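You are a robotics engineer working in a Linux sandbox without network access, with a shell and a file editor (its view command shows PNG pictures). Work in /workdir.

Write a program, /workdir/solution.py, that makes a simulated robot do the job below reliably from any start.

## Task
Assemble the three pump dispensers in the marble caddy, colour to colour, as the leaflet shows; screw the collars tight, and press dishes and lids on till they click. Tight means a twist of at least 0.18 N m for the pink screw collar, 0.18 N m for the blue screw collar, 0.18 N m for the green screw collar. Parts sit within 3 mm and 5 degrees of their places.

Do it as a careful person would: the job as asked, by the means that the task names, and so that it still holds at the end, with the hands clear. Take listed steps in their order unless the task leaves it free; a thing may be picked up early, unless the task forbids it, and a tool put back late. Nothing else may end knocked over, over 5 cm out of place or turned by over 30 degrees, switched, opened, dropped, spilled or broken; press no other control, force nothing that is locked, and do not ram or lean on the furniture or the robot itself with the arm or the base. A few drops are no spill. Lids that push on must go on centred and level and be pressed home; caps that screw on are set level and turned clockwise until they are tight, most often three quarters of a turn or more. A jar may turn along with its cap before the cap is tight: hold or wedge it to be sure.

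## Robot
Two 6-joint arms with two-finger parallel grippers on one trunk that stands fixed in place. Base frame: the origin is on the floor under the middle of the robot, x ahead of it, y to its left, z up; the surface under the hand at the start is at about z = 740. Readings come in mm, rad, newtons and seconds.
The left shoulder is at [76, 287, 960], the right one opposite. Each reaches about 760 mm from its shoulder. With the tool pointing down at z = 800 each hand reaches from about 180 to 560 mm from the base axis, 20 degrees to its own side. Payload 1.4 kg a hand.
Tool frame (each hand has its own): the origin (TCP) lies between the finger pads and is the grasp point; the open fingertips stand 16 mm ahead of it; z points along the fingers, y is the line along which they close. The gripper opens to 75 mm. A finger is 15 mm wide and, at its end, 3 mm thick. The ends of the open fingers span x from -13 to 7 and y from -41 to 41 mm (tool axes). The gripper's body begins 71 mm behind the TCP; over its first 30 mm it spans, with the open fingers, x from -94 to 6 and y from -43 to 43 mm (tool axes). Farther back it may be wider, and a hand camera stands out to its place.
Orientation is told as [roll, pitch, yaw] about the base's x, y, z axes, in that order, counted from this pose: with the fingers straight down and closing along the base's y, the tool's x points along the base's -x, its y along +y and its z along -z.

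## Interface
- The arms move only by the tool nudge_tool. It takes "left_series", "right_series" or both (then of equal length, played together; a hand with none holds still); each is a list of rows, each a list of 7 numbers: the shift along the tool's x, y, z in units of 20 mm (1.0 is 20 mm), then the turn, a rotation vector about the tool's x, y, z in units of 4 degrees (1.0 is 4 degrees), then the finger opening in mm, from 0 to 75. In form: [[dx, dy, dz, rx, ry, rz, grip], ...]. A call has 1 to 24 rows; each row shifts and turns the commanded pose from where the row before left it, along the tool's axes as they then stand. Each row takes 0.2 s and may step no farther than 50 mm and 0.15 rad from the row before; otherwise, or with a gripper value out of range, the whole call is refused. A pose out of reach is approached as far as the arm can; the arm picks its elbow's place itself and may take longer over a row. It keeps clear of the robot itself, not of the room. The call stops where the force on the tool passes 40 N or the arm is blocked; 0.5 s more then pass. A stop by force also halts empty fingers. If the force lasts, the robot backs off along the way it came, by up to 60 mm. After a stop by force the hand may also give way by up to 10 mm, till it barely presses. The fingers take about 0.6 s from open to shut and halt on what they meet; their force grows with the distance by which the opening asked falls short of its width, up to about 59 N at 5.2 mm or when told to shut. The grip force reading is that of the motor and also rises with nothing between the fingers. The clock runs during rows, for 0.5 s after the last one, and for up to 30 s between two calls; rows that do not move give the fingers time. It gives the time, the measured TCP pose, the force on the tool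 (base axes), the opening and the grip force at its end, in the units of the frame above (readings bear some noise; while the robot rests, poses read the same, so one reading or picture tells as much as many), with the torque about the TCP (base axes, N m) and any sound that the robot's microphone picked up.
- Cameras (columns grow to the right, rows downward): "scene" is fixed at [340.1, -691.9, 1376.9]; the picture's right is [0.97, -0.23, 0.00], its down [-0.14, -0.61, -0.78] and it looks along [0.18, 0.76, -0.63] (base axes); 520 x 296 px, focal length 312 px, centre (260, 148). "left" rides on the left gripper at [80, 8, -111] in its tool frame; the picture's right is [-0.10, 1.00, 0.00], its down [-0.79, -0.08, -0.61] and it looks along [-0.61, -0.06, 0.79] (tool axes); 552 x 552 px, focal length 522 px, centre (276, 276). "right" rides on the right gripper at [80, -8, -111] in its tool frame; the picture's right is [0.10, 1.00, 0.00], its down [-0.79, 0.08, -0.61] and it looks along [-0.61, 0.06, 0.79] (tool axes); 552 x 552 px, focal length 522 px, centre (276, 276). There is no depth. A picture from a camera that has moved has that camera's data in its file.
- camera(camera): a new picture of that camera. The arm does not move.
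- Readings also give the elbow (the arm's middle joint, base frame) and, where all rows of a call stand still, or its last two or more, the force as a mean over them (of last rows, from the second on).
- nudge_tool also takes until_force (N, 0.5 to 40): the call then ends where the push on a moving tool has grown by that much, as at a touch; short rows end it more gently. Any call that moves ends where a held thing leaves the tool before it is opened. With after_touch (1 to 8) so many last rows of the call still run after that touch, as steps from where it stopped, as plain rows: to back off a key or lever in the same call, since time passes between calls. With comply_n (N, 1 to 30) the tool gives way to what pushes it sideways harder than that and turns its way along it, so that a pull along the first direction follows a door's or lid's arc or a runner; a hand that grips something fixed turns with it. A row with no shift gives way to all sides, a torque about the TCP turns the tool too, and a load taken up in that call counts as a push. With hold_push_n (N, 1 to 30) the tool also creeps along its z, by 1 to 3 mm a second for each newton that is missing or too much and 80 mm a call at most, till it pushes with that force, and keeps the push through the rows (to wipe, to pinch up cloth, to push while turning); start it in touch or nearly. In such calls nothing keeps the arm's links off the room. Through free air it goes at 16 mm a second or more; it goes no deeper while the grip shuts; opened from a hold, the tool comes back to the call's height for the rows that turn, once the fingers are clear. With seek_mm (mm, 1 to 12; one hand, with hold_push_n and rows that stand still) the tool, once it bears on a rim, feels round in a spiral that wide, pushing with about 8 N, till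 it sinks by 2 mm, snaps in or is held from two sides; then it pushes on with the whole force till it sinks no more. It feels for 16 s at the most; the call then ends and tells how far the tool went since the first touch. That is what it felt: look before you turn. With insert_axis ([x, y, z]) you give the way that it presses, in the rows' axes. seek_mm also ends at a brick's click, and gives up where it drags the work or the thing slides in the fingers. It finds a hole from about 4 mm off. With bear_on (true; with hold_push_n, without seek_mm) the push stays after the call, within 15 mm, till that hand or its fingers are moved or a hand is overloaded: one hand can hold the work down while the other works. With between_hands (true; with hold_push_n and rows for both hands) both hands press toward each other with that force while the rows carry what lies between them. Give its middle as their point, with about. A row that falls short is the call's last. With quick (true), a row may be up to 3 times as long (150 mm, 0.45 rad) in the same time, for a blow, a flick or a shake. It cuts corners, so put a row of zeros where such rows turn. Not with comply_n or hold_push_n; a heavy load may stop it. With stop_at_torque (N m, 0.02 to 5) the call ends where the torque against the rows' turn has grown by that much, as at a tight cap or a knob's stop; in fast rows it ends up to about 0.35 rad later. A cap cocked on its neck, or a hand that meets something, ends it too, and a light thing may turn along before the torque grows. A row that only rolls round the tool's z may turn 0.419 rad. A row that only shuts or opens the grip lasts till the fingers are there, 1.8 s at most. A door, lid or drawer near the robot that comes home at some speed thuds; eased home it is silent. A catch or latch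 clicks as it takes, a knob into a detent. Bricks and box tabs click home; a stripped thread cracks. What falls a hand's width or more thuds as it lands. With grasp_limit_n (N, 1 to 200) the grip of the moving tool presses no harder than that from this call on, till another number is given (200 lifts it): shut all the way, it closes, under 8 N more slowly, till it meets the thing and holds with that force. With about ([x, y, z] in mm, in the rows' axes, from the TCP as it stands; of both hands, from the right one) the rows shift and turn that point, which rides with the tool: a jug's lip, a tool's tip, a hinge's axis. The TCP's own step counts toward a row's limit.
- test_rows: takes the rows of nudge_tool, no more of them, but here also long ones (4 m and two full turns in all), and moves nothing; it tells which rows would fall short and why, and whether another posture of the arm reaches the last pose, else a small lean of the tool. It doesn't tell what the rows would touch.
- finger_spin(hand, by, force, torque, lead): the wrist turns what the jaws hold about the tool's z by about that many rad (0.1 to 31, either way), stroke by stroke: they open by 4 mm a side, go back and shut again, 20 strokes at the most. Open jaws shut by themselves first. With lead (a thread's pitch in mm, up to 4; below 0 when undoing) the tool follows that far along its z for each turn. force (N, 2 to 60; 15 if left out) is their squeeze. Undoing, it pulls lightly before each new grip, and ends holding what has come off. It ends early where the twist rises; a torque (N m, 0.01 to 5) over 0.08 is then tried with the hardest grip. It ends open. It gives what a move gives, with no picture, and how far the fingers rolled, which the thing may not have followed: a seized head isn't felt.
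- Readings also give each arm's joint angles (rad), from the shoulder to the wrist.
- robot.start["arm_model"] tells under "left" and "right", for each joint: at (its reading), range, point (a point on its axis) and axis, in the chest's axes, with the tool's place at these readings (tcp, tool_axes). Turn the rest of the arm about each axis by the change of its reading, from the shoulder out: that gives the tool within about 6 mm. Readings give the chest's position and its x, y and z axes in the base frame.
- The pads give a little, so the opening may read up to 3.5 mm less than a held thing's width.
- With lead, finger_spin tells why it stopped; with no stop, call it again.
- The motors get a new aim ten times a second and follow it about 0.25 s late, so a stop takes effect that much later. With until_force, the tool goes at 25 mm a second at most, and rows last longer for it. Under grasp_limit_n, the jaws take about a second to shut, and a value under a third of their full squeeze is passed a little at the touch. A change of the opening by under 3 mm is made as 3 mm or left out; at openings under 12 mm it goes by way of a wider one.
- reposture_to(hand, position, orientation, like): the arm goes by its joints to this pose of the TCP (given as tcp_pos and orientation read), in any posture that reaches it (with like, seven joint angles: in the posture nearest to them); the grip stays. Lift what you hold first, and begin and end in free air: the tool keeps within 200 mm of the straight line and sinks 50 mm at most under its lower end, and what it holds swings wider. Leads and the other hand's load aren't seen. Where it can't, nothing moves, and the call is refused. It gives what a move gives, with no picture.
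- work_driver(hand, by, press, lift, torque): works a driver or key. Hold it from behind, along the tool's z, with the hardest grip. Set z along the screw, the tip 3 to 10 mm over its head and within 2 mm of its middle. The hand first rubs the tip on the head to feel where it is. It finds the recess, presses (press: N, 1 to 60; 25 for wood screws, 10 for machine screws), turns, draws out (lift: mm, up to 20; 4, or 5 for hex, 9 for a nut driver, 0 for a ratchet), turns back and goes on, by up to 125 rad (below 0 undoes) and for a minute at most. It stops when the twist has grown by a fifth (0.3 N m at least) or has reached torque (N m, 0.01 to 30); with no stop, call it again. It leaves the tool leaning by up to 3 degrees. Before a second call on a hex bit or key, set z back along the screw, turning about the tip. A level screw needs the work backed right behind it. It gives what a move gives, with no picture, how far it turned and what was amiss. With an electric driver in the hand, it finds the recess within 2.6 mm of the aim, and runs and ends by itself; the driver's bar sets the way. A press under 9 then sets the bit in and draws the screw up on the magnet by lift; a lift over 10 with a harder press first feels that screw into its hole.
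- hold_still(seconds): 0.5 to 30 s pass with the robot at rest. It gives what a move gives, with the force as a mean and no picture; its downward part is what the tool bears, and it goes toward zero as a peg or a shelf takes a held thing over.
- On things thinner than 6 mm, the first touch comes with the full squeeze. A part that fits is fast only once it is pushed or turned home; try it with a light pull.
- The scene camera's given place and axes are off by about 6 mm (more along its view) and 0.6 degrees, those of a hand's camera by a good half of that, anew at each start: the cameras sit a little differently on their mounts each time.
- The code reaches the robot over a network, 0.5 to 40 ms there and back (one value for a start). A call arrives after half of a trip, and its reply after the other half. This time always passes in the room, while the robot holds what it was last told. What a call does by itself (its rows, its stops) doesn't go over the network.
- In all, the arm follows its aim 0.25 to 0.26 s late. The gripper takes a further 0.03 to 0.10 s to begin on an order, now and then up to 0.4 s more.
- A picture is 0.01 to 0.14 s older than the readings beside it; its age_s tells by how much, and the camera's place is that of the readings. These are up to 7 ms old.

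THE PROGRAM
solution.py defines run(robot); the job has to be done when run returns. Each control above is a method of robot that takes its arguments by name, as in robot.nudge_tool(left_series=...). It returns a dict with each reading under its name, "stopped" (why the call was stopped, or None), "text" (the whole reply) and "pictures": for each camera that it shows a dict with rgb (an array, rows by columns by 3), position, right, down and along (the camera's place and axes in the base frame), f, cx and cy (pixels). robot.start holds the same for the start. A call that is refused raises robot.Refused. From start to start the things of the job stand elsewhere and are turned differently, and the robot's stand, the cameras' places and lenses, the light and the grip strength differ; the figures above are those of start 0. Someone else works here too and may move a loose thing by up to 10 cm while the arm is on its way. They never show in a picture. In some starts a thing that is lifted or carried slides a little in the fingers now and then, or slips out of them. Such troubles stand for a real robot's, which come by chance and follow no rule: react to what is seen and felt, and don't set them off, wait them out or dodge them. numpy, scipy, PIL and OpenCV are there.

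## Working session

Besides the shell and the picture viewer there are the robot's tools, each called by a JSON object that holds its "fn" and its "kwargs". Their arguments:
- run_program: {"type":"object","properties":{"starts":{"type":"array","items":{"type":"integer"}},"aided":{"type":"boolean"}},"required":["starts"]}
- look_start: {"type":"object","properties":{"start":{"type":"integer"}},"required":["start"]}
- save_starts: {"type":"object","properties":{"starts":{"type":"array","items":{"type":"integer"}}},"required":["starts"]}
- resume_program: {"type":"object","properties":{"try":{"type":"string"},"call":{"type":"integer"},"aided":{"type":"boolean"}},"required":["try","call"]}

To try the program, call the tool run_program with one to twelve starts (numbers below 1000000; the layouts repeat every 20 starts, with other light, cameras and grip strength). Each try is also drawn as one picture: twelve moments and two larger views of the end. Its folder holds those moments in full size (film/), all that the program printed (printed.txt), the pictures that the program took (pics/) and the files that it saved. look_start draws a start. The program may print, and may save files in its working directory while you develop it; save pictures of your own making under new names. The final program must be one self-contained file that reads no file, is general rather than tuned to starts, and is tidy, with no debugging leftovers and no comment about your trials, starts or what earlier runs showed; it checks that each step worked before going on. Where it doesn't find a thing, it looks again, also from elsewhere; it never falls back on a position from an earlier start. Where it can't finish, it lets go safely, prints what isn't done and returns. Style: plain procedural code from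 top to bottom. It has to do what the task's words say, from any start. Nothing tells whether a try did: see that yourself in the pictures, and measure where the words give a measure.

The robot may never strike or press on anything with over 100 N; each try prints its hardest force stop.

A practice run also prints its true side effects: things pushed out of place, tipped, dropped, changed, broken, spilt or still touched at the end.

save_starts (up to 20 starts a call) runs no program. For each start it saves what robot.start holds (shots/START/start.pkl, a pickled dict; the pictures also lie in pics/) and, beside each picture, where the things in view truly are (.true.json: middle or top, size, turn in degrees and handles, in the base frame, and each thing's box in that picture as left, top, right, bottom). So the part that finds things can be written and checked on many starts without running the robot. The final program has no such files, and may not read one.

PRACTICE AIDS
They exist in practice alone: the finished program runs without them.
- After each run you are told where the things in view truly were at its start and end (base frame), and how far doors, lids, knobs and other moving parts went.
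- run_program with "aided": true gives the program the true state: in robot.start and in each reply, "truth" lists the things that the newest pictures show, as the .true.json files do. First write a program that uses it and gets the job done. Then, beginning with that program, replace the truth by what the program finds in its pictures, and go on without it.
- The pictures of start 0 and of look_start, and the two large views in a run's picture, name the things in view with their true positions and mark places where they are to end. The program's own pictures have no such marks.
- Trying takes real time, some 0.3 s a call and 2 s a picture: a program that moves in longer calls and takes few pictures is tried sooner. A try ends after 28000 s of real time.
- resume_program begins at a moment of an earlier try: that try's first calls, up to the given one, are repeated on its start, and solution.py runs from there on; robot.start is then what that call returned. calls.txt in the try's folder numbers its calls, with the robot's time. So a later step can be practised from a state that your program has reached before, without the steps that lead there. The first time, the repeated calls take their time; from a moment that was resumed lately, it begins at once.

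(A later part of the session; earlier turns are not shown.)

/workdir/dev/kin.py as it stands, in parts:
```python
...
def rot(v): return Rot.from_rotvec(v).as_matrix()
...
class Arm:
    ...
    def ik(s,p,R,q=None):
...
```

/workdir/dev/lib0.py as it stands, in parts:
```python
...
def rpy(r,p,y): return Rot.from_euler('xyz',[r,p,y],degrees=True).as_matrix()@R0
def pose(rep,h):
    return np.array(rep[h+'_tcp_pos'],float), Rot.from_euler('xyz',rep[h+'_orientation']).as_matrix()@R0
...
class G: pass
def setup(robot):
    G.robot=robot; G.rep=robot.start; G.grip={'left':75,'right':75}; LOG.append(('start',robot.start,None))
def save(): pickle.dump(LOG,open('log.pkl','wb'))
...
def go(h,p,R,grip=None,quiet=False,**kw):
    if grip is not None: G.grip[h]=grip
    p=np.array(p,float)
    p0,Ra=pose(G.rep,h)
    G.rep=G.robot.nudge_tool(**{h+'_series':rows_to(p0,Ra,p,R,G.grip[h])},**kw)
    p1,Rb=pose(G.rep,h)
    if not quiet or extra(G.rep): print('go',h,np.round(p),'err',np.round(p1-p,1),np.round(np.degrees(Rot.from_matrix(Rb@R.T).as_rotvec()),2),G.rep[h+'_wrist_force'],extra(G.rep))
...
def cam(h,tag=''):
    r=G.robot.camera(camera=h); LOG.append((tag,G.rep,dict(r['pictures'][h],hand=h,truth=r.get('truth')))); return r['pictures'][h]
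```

```bash
cd /workdir/runs/004_start3; head -50 printed.txt; python3 -c "
import pickle
from PIL import Image
L=pickle.load(open('log.pkl','rb'))
ims=[Image.fromarray(p['rgb']) for t,r,p in L if t=='see_left']+[Image.fromarray(L[1][2]['rgb'])]+[Image.fromarray(L[-1][2]['rgb'])]
W=Image.new('RGB',(552*3,552*2))
for j,im in enumerate(ims): W.paste(im.rotate(180) if j<4 else im.resize((1040,592)),(552*(j%3),552*(j//3)))
W.save('/tmp/a.png')
"
```

```text
go left [300. 330. 980.] err [-0.5  0.1 -0.7] [ 0.11 -0.17  0.06] [-1.2, 0.1, -2.2] []
go right [400. -20. 900.] err [-1.8 -2.3 -1. ] [-0.01  0.46 -0.59] [-1.7, -1.5, -0.9] []
0 1 [ 1.3  1.3 -0.1] [ 0.08 -0.1  -0.04] [-0.8, -0.3, -0.8]
0 2 [3.  2.5 0.9] [ 0.27 -0.4   0.04] [-1.7, 0.1, -0.1]
0 3 [4.4 2.6 1. ] [ 0.22 -0.42  0.14] [-1.0, -0.5, -0.7]
0 4 [5.1 2.6 2.2] [ 0.3  -0.51  0.16] [-0.6, -0.3, -0.8]
0 5 [6.6 3.3 2.1] [ 0.3  -0.51  0.16] [-1.4, -0.7, 0.1]
0 6 [6.8 3.1 2.1] [ 0.32 -0.57  0.16] [-0.4, -0.7, -0.7]
0 7 [7.3 2.8 2.3] [ 0.26 -0.58  0.26] [0.1, 0.1, -0.6]
0 8 [8.6 3.4 1.4] [ 0.18 -0.49  0.3 ] [-0.7, -1.4, 0.0]
0 7 [8.4 3.6 1.5] [ 0.18 -0.49  0.3 ] [-0.4, -0.5, -0.3]
0 6 [8.2 3.7 1.5] [ 0.18 -0.49  0.3 ] [-0.3, 0.0, -0.6]
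0 5 [7.5 3.6 1.6] [ 0.18 -0.49  0.3 ] [2.4, 1.1, 0.0]
0 4 [ 6.2  2.7 -0.6] [-0.05 -0.25  0.37] [1.2, 1.0, 0.8]
0 3 [ 5.1  2.2 -1. ] [-0.08 -0.14  0.43] [2.2, 0.6, -0.2]
0 2 [ 3.7  1.6 -1.1] [-0.16 -0.04  0.47] [1.5, 0.1, 0.1]
0 1 [ 3.   1.4 -1. ] [-0.16 -0.04  0.47] [1.3, 0.7, 1.1]
0 0 [ 2.1  2.4 -1.1] [-0.11 -0.03  0.49] [1.8, 0.2, 0.3]
0 -1 [ 1.5  1.7 -1.1] [-0.23 -0.    0.46] [0.7, 1.3, 0.3]
0 -2 [-0.5  2.3 -1. ] [-0.12  0.03  0.49] [1.9, 2.2, 0.6]
0 -3 [-1.1  2.9 -1.7] [-0.26  0.11  0.46] [1.0, 1.4, 0.1]
0 -4 [-2.3  2.4 -1.1] [-0.12  0.03  0.49] [1.3, 0.2, 0.5]
0 -5 [-2.4  2.5 -1.2] [-0.12  0.03  0.49] [1.5, 0.1, 1.0]
0 -6 [-3.5  2.6 -0.9] [-0.09 -0.08  0.49] [3.4, 2.4, 0.3]
0 -7 [-4.4  2.3 -0.8] [-0.12  0.03  0.49] [1.2, 1.1, 0.0]
0 -8 [-5.9  3.  -0.8] [-0.12  0.03  0.49] [-1.4, -0.3, 0.7]
0 -7 [-6.   3.  -0.7] [-0.12  0.03  0.49] [0.5, 0.0, 0.2]
0 -6 [-5.9  3.  -0.7] [-0.12  0.03  0.49] [0.0, -0.5, -1.1]
0 -5 [-5.2  1.7 -0.9] [-0.12  0.03  0.32] [-1.9, -1.3, -0.8]
0 -4 [-4.8  2.6 -0.4] [ 0.01 -0.06  0.4 ] [-1.8, 0.1, 0.2]
0 -3 [-3.8  3.   0.6] [ 0.11 -0.21  0.36] [-1.1, 0.2, -0.1]
0 -2 [-2.2  3.9  1.4] [ 0.17 -0.43  0.36] [-2.5, -2.5, -0.2]
0 -1 [-1.   3.6  1.8] [ 0.3  -0.51  0.39] [-0.9, -0.3, -0.7]
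0 0 [0.3 4.3 2. ] [ 0.3  -0.51  0.39] [-1.3, -0.4, -0.1]
1 1 [0.3 4.4 1.3] [ 0.17 -0.43  0.36] [-0.4, 0.2, -0.2]
1 2 [0.8 5.4 0.9] [ 0.17 -0.43  0.36] [0.0, -0.6, 1.1]
1 3 [0.7 5.8 1.1] [ 0.25 -0.53  0.43] [-0.6, -0.5, 0.0]
1 4 [0.7 7.  1.9] [ 0.31 -0.51  0.45] [-1.0, -1.1, -0.3]
1 5 [0.8 7.  2. ] [ 0.31 -0.51  0.45] [-1.2, -0.3, -0.1]
1 6 [2.  8.3 1.6] [ 0.31 -0.51  0.45] [-0.3, -1.3, 0.1]
1 7 [1.5 9.4 2.1] [ 0.31 -0.51  0.45] [-0.7, 0.2, 1.1]
1 8 [ 1.7 10.   1.5] [ 0.25 -0.53  0.43] [-1.3, -0.9, -0.5]
1 7 [1.7 9.9 1.5] [ 0.25 -0.53  0.43] [-0.1, -0.7, -0.3]
1 6 [1.8 9.7 1.6] [ 0.25 -0.53  0.43] [1.1, -0.9, -0.4]
1 5 [1.7 8.9 0.9] [ 0.22 -0.42  0.43] [0.3, 0.5, 0.8]
1 4 [ 1.3  7.1 -0.7] [ 0.06 -0.22  0.29] [2.6, 2.4, -0.1]
1 3 [ 1.3  6.9 -1.1] [-0.08 -0.14  0.31] [0.4, 0.5, 0.1]
1 2 [ 0.4  6.3 -1.7] [-0.09 -0.08  0.31] [0.6, 0.9, 0.7]
1 1 [ 1.   5.3 -1.3] [-0.09 -0.08  0.31] [1.0, 2.2, 0.0]
1 0 [ 1.2  4.2 -1.6] [-0.2  -0.11  0.29] [1.1, -0.1, 0.2]
```

View /tmp/a.png

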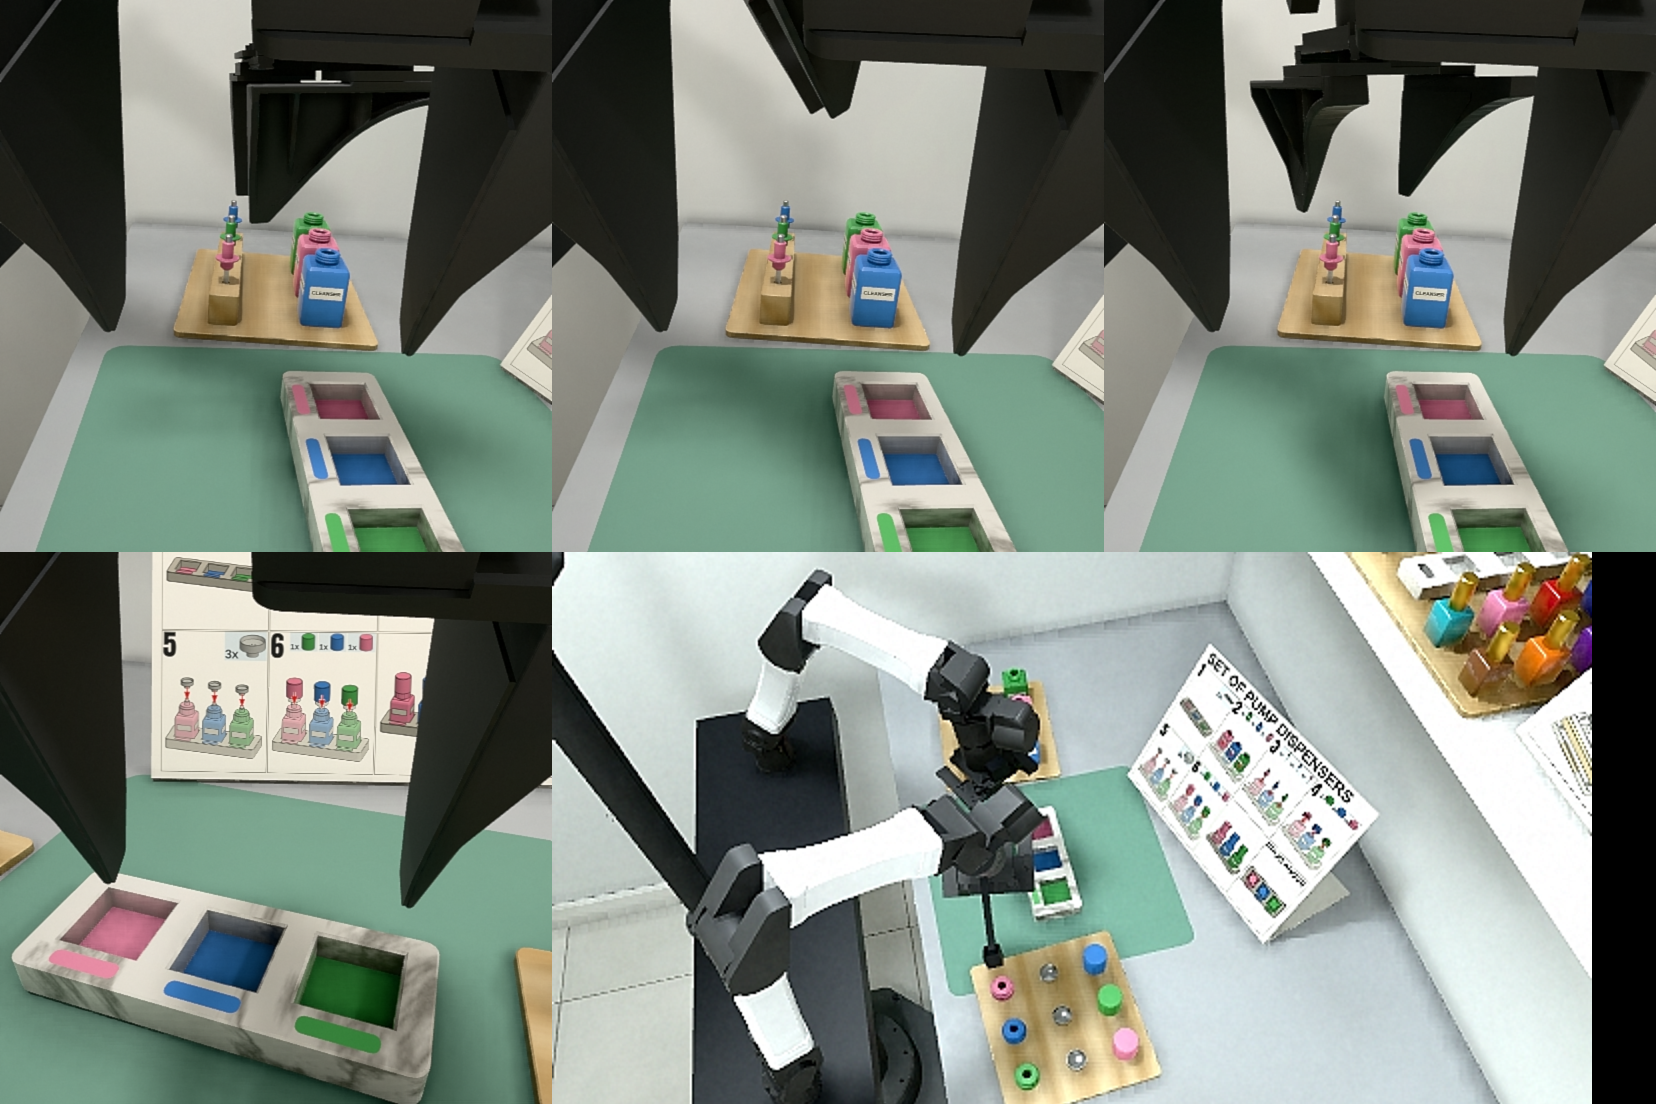

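```bash
cd /workdir
(cat dev/lib0.py; sed -n '/^def rot/,$p' dev/kin.py) > solution.py; cat >> solution.py <<'EOF'
def run(robot):
    setup(robot)
    rng=np.random.default_rng(1)
    A={h:Arm(robot.start,h) for h in ['left','right']}
    def feasible(h,p,R):
        p0,Ra=pose(G.rep,h); q=np.array(G.rep[h+'_joint angles'])[J]
        rv=Rot.from_matrix(R@Ra.T).as_rotvec()
        for t in np.linspace(0.1,1,10):
            q,ok=A[h].ik(p0+t*(p-p0),rot(rv*t)@Ra,q)
            if not ok or q[2]<0.55 or q[3]>1.45: return False
        return True
    park={'left':[280,380,980],'right':[280,-380,980]}
    for h,o,s in [('left','right',-1),('right','left',1)]:
        go(o,park[o],rpy(0,0,0))
        go(h,[400,-s*60,920],rpy(0,-15,s*20))
        n=0
        while n<40:
            tilt=rng.uniform(0,45); yaw=s*rng.uniform(-25,85); R=rpy(rng.uniform(-8,8),-tilt,yaw)
            tgt=np.array([483,40+rng.uniform(-60,60),760])
            view=R@np.array([-0.42,0,0.907]); campos=tgt-view*rng.uniform(170,300)
            p=campos-R@np.array([80,0,-111])
            if p[2]<800 or not feasible(h,p,R): continue
            go(h,p,R,quiet=True); cam(h,'caddy'); n+=1
        go(h,[400,-s*60,920],rpy(0,-15,s*20))
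    h='right'
    for p,tilt,yaw in [([380,-250,900],0,0),([365,-252,800],10,0),([350,-252,790],40,0),([443,-252,800],10,0),([420,-252,790],40,0),([521,-252,820],20,0),([490,-252,815],40,0),([400,-250,900],20,0)]:
        go(h,p,rpy(0,-tilt,yaw),quiet=True); cam(h,'rb')
    go(h,park[h],rpy(0,0,0))
    h='left'
    for p,tilt,yaw in [([380,368,950],0,0),([387,368,870],5,0),([340,368,840],35,0),([320,368,810],45,0),([340,368,900],25,0),([497,368,875],15,0),([470,368,900],40,0),([400,300,920],20,0),([470,215,880],20,60),([460,215,830],40,70),([370,220,820],45,80),([370,220,920],20,30)]:
        if not feasible(h,np.array(p),rpy(0,-tilt,yaw)): print('skip',p); continue
        go(h,p,rpy(0,-tilt,yaw),quiet=True); cam(h,'lb')
    for g in [60,45,30,15,0]:
        go(h,[370,220,920],rpy(0,-20,30),grip=g,quiet=True); cam(h,'grip'); print(g,G.rep[h+'_opening'],G.rep[h+'_grip_force'])
    save()
EOF
```

```text
(no output)
```

{"fn": "run_program", "kwargs": {"starts": [6], "aided": true}}

```text
start 6: the program ran to its end; ended at 215 s after 217 calls; force stops 0; side effects: none; picture: runs/005_start6/film.png
truly, at the start (base frame, mm): marble dispenser caddy middle [483.0, 40.0, 753.0], turned -90.0 degrees; pink square bottle middle [497.0, 369.0, 789.0], turned -89.0 degrees; pink pump core middle [387.0, 293.0, 795.0], turned -89.0 degrees; blue square bottle middle [497.0, 294.0, 789.0], turned -89.0 degrees; blue pump core middle [386.0, 443.0, 795.0], turned -89.0 degrees; green square bottle middle [496.0, 444.0, 789.0], turned -89.0 degrees; green pump core middle [387.0, 368.0, 795.0], turned -89.0 degrees; pink screw collar middle [365.0, -177.0, 758.0], turned -90.0 degrees; steel pump dish middle [443.0, -177.0, 757.0], turned -90.0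 degrees; pink dust lid middle [521.0, -327.0, 767.0], turned -90.0 degrees; blue screw collar middle [365.0, -252.0, 758.0], turned -90.0 degrees; steel pump dish middle [443.0, -252.0, 757.0], turned -90.0 degrees; blue dust lid middle [521.0, -177.0, 767.0], turned -90.0 degrees; green screw collar middle [365.0, -327.0, 758.0], turned -90.0 degrees; steel pump dish middle [443.0, -327.0, 757.0], turned -90.0 degrees; green dust lid middle [521.0, -252.0, 767.0], turned -90.0 degrees
truly, at the end (base frame, mm): marble dispenser caddy middle [535.0, 24.0, 753.0], turned -92.0 degrees; pink square bottle middle [497.0, 369.0, 789.0], turned -89.0 degrees; pink pump core middle [387.0, 293.0, 795.0], turned -89.0 degrees; blue square bottle middle [497.0, 294.0, 789.0], turned -89.0 degrees; blue pump core middle [386.0, 443.0, 795.0], turned -89.0 degrees; green square bottle middle [496.0, 444.0, 789.0], turned -89.0 degrees; green pump core middle [387.0, 368.0, 795.0], turned -89.0 degrees; pink screw collar middle [365.0, -177.0, 758.0], turned -90.0 degrees; steel pump dish middle [443.0, -177.0, 757.0], turned -90.0 degrees; pink dust lid middle [521.0, -327.0, 767.0], turned -90.0 degrees; blue screw collar middle [365.0, -252.0, 758.0], turned -90.0 degrees; steel pump dish middle [443.0, -252.0, 757.0], turned -90.0 degrees; green screw collar middle [365.0, -327.0, 758.0], turned -90.0 degrees; steel pump dish middle [443.0, -327.0, 757.0], turned -90.0 degrees; green dust lid middle [521.0, -252.0, 767.0], turned -90.0 degrees; left pump dispenser parts board middle [447.0, 368.0, 762.0], turned -89.0 degrees
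go right [ 280. -380.  980.] err [ 1.  -1.  -0.9] [-0.52 -0.    0.11] [-1.1, 0.1, -0.9] []
go left [400.  60. 920.] err [-1.6  1.6 -0.3] [-0.03  0.24 -0.14] [-1.3, 2.0, -0.6] []
go left [400.  60. 920.] err [1.9 0.4 1.2] [-0.64 -0.63 -0.39] [-1.2, 1.1, 0.1] []
go left [280. 380. 980.] err [ 1.4 -2.6  0.9] [0.17 0.34 0.11] [1.4, 0.7, 0.5] []
go right [400. -60. 920.] err [-3.3 -0.5  4.3] [0.39 0.37 0.01] [-2.1, -1.4, -0.3] []
go right [400. -60. 920.] err [-1.3  2.1 -3.6] [-0.61 -0.11 -0.4 ] [-0.2, -0.3, 0.1] []
go right [ 280. -380.  980.] err [1.  1.7 1. ] [ 0.52 -0.12 -0.17] [-0.7, 0.5, -1.1] []
go left [320. 368. 810.] err [ 4.5 -1.1  4.9] [ 0.13  1.68 -0.05] [0.6, -0.7, 1.2] ["left hand out of reach, approached as far as the arm can: row 2 (row 2: the arm would meet the robot's body; short by 6.0 mm and 0.035 rad)"]
60 60.1 0.1
45 44.9 0.0
30 30.0 0.1
15 14.9 0.0
0 0.0 39.7
```

```bash
cd /workdir/runs/005_start6; cat > /workdir/dev/mont.py <<'EOF'
from PIL import Image
import numpy as np
def mont(ims,cols=3,out='/tmp/a.png',rot=True,size=None):
    ims=[Image.fromarray(np.ascontiguousarray(i[::-1,::-1] if rot else i)) for i in ims]
    if size: ims=[i.resize((size,int(size*i.size[1]/i.size[0])),Image.LANCZOS) for i in ims]
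    w=max(i.size[0] for i in ims);h=max(i.size[1] for i in ims)
    W=Image.new('RGB',(w*cols,h*((len(ims)+cols-1)//cols)))
    for j,im in enumerate(ims): W.paste(im,(w*(j%cols),h*(j//cols)))
    W.save(out)
EOF
PYTHONPATH=/workdir/dev python3 -c "
import pickle
from mont import *
L=pickle.load(open('log.pkl','rb'))
last=None
for i,(t,r,p) in enumerate(L[1:],1):
    c=[x for x in p['truth'] if 'caddy' in x['name']]
    if c and c[0]['centre']!=last: last=c[0]['centre']; print(i,t,r['clock'],c[0],r['left_tcp_pos'])
rb=[p['rgb'] for t,r,p in L if t=='rb']; lb=[p['rgb'] for t,r,p in L if t=='lb']
mont(rb[1:7],out='/tmp/a.png'); mont([lb[i] for i in [1,2,3,5,9,10]],out='/tmp/b.png')
"
```

```text
1 caddy 8.4 {'name': 'marble dispenser caddy', 'centre': [483.0, 40.0, 753.0], 'size': [220.0, 84.0, 26.0], 'yaw': -90.0, 'tilt': 0, 'foot_top_z': [740.0, 766.0]} [485.2, 133.1, 831.8]
2 caddy 9.6 {'name': 'marble dispenser caddy', 'centre': [533.0, 24.0, 753.0], 'size': [220.0, 84.0, 26.0], 'yaw': -92.0, 'tilt': 0, 'foot_top_z': [740.0, 766.0]} [477.1, 54.8, 806.7]
3 caddy 11.4 {'name': 'marble dispenser caddy', 'centre': [535.0, 24.0, 753.0], 'size': [220.0, 84.0, 26.0], 'yaw': -92.0, 'tilt': 0, 'foot_top_z': [740.0, 766.0]} [445.7, 102.3, 817.6]
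```

View /tmp/a.png

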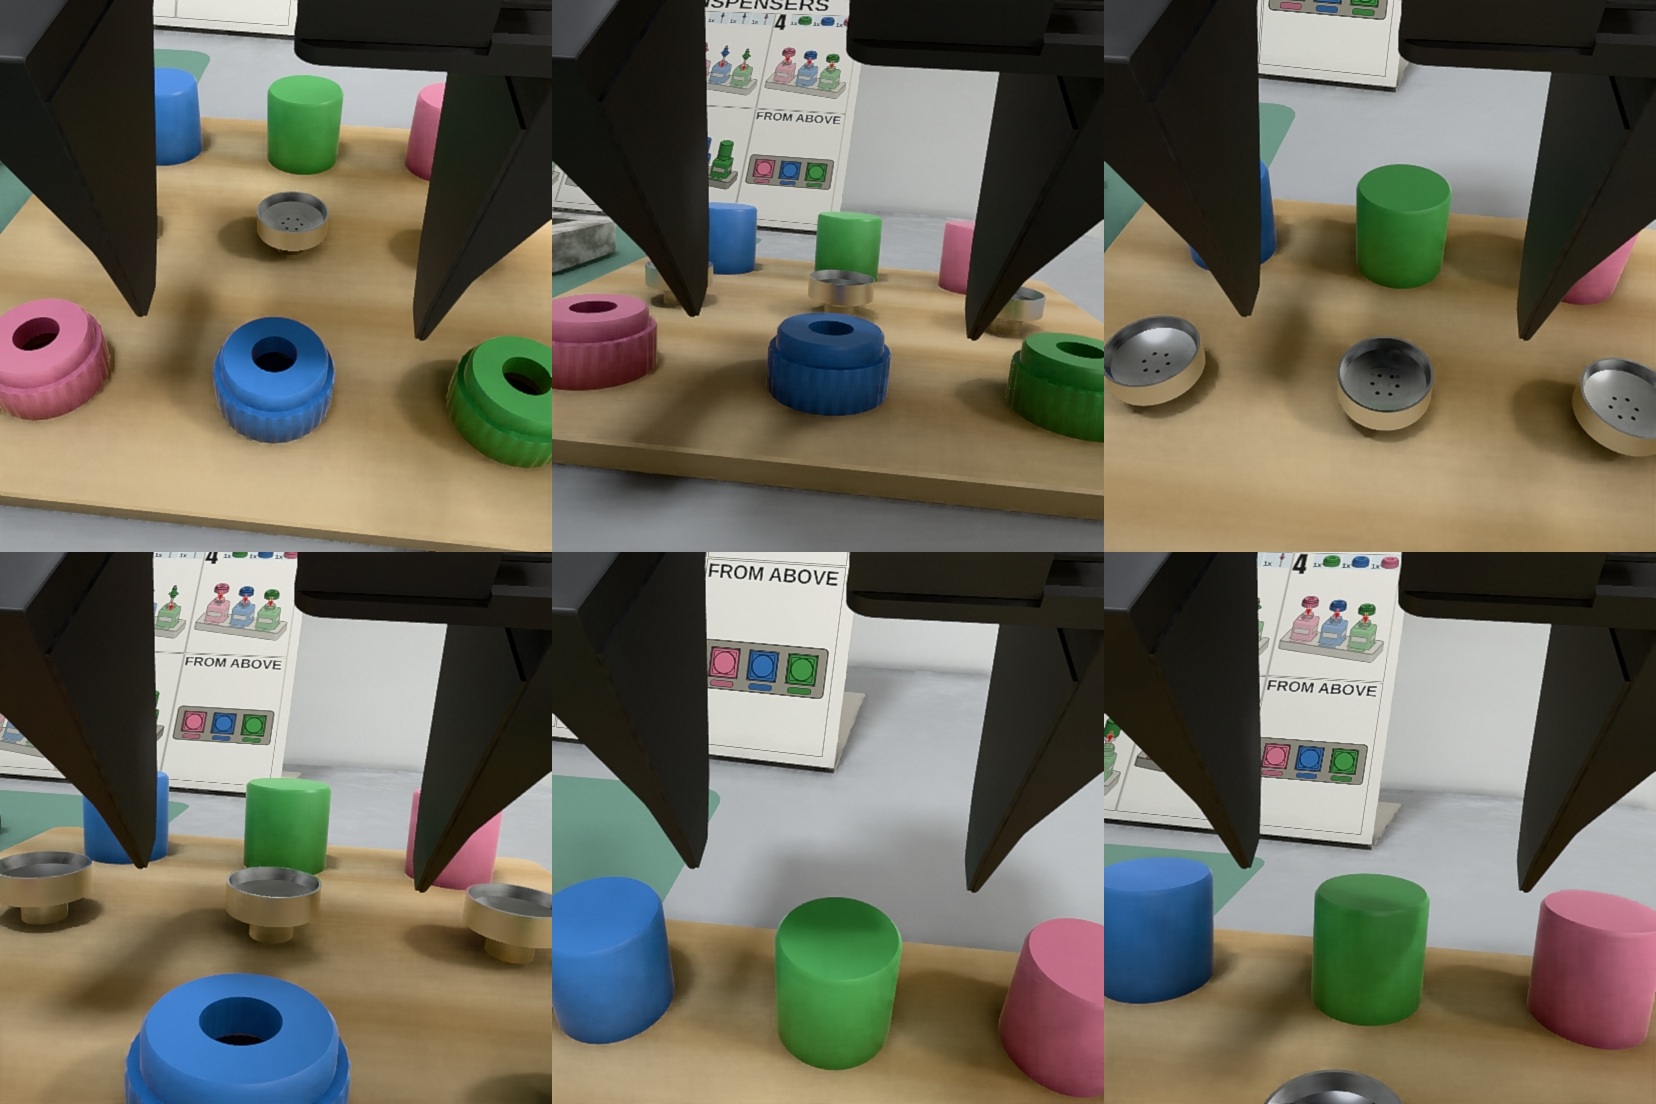

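View /tmp/b.png

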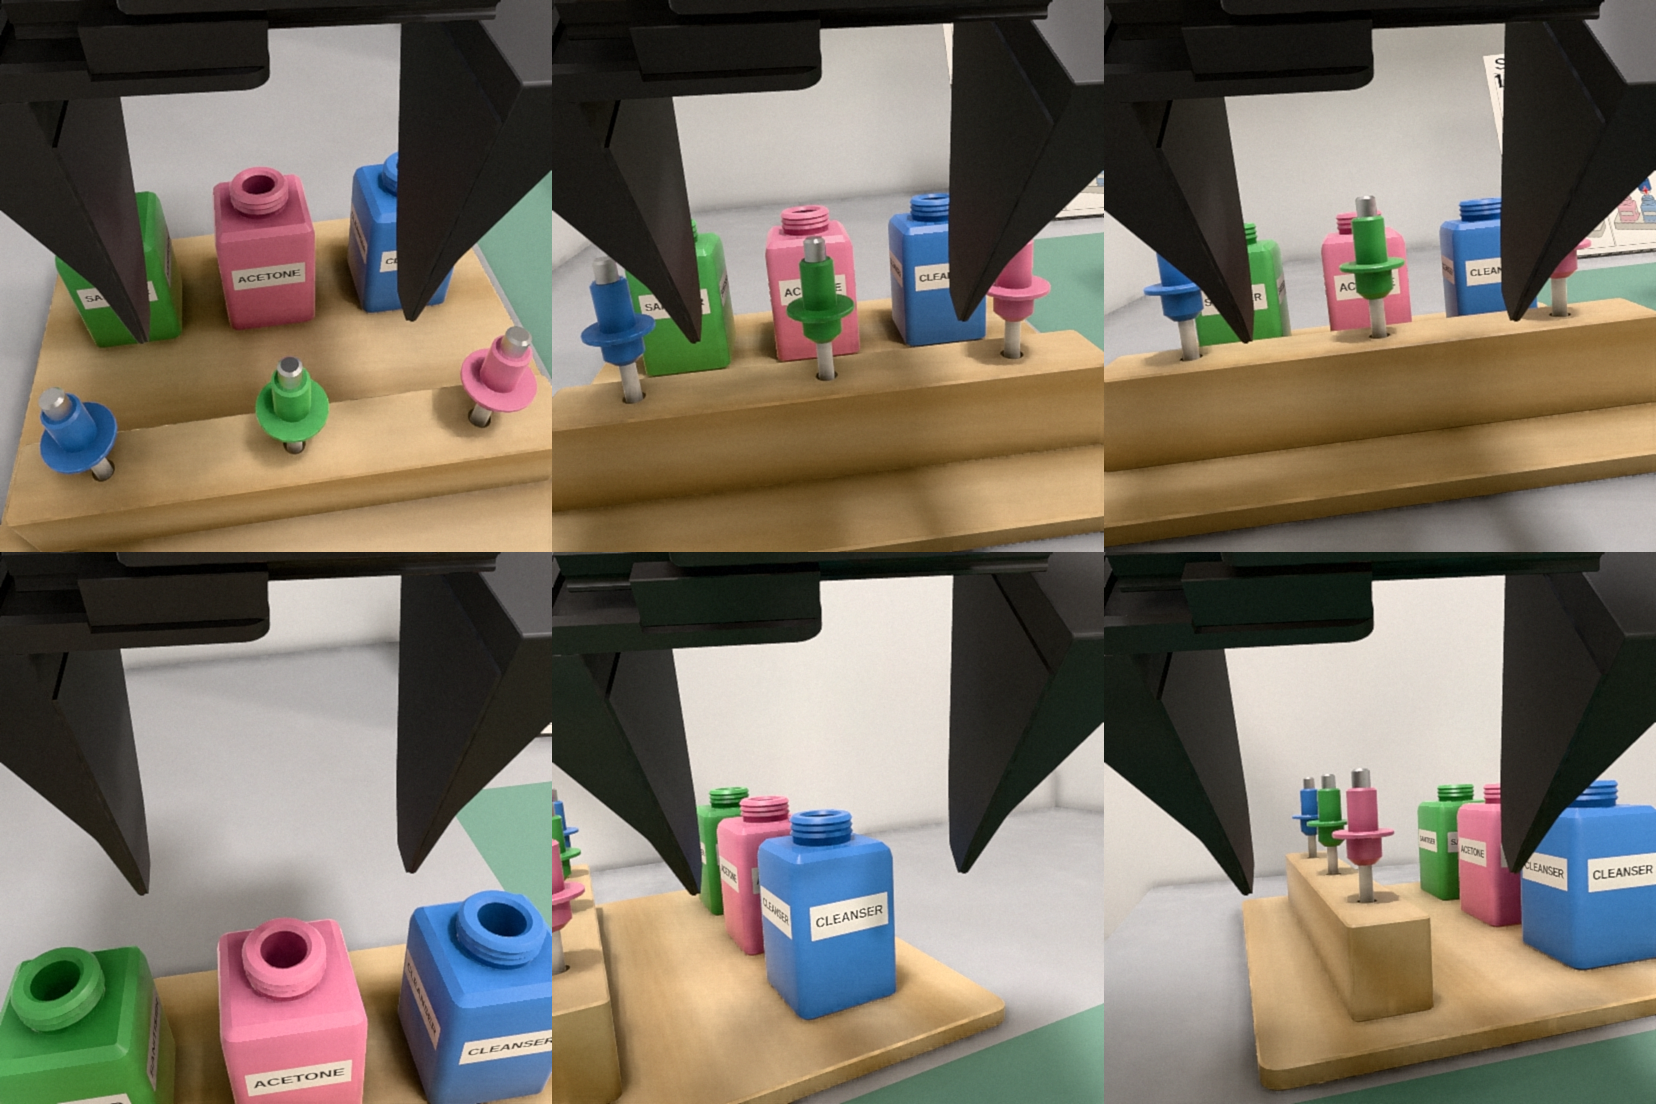

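```bash
cd /workdir/runs/005_start6
PYTHONPATH=/workdir/dev python3 -c "
import pickle
from mont import *
L=pickle.load(open('log.pkl','rb'))
mont([L[i][2]['rgb'] for i in [1,45]],cols=2,size=828)
"
```

```text
(no output)
```

View /tmp/a.png

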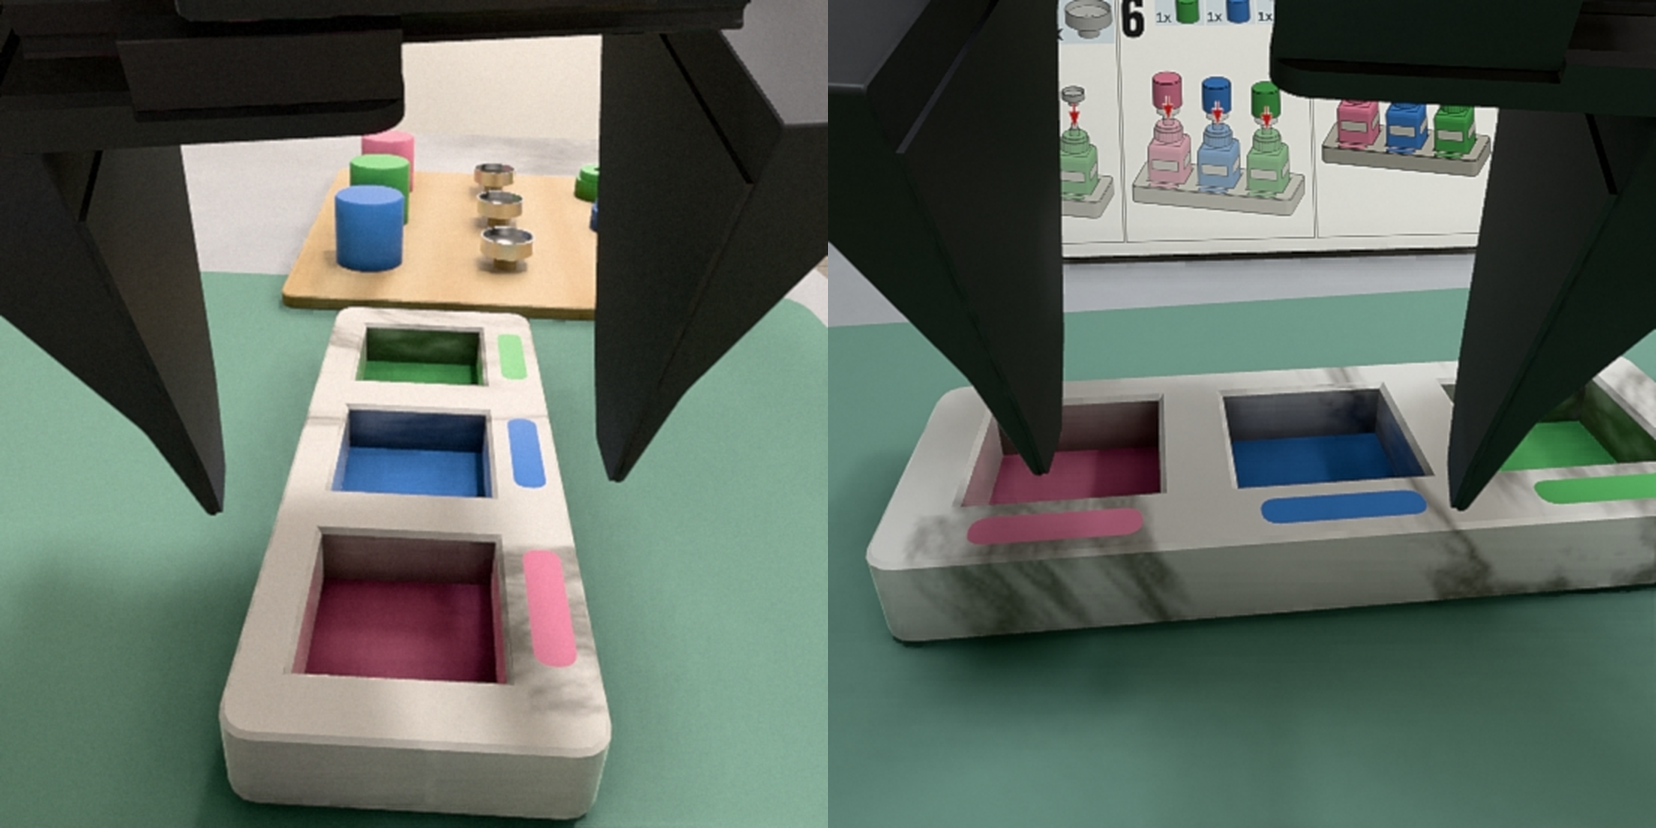

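```bash
cd /workdir/runs/005_start6; PYTHONPATH=/workdir/dev python3 -c "
import pickle,cv2
from mont import *
L=pickle.load(open('log.pkl','rb'))
im=L[1][2]['rgb'][::-1,::-1].copy()
src=np.float32([[213,735],[617,748],[526,312],[339,308]])/1.5
S=6
dst=np.float32([[220,0],[220,84],[0,84],[0,0]])*S+30
H=cv2.getPerspectiveTransform(src,dst)
o=cv2.warpPerspective(im,H,(220*S+60,84*S+60),flags=cv2.INTER_CUBIC)
for x in range(0,221,10): cv2.line(o,(30+x*S,0),(30+x*S,25),(255,0,0),1); cv2.putText(o,str(x-110),(20+x*S,12),0,0.4,(0,0,0))
for y in range(2,85,10): cv2.line(o,(0,30+y*S),(25,30+y*S),(255,0,0),1); cv2.putText(o,str(y-42),(0,28+y*S),0,0.4,(0,0,0))
Image.fromarray(o).save('/tmp/a.png')
"
```

```text
Traceback (most recent call last):
  File "<string>", line 2, in <module>
    import pickle,cv2
ModuleNotFoundError: No module named 'cv2'
```

View /tmp/a.png

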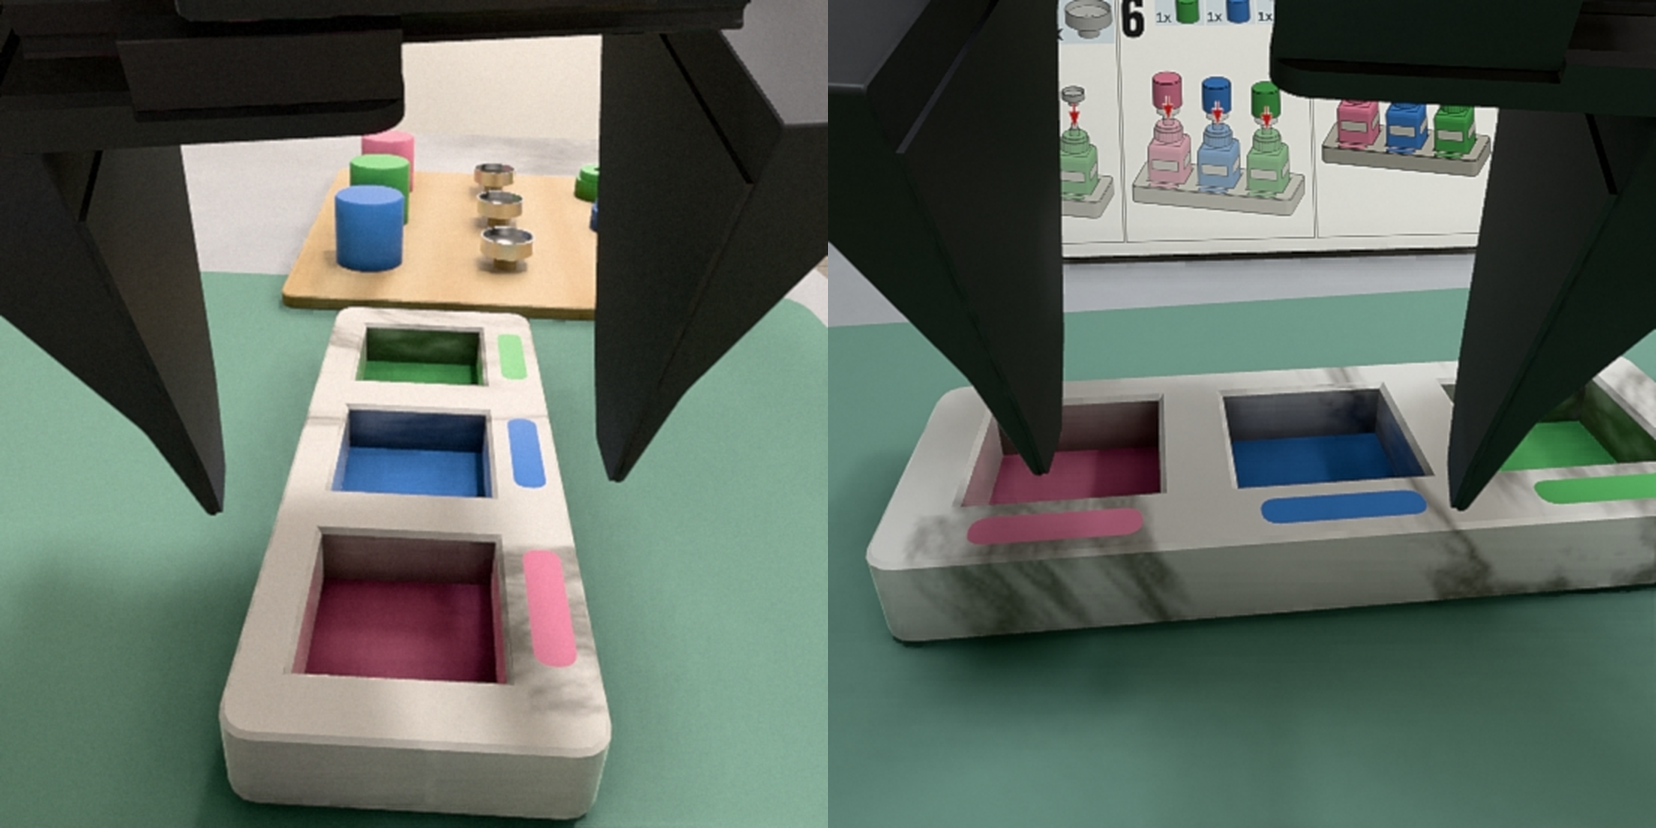

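```bash
echo $PYTHONPATH; cat > /workdir/py <<'EOF'
#!/bin/bash
PYTHONPATH=/workdir/dev:$PYTHONPATH exec python3 "$@"
EOF
chmod +x /workdir/py; cd /workdir/runs/005_start6; /workdir/py -c "
import pickle,cv2
from mont import *
L=pickle.load(open('log.pkl','rb'))
im=L[1][2]['rgb'][::-1,::-1].copy()
src=np.float32([[213,735],[617,748],[526,312],[339,308]])/1.5
S=6
dst=np.float32([[220,0],[220,84],[0,84],[0,0]])*S+30
H=cv2.getPerspectiveTransform(src,dst)
o=cv2.warpPerspective(im,H,(220*S+60,84*S+60),flags=cv2.INTER_CUBIC)
for x in range(0,221,10): cv2.line(o,(30+x*S,0),(30+x*S,25),(255,0,0),1); cv2.putText(o,str(x-110),(20+x*S,12),0,0.4,(0,0,0))
for y in range(2,85,10): cv2.line(o,(0,30+y*S),(25,30+y*S),(255,0,0),1); cv2.putText(o,str(y-42),(0,28+y*S),0,0.4,(0,0,0))
Image.fromarray(o).save('/tmp/c.png')
"
```

```text
(no output)
```

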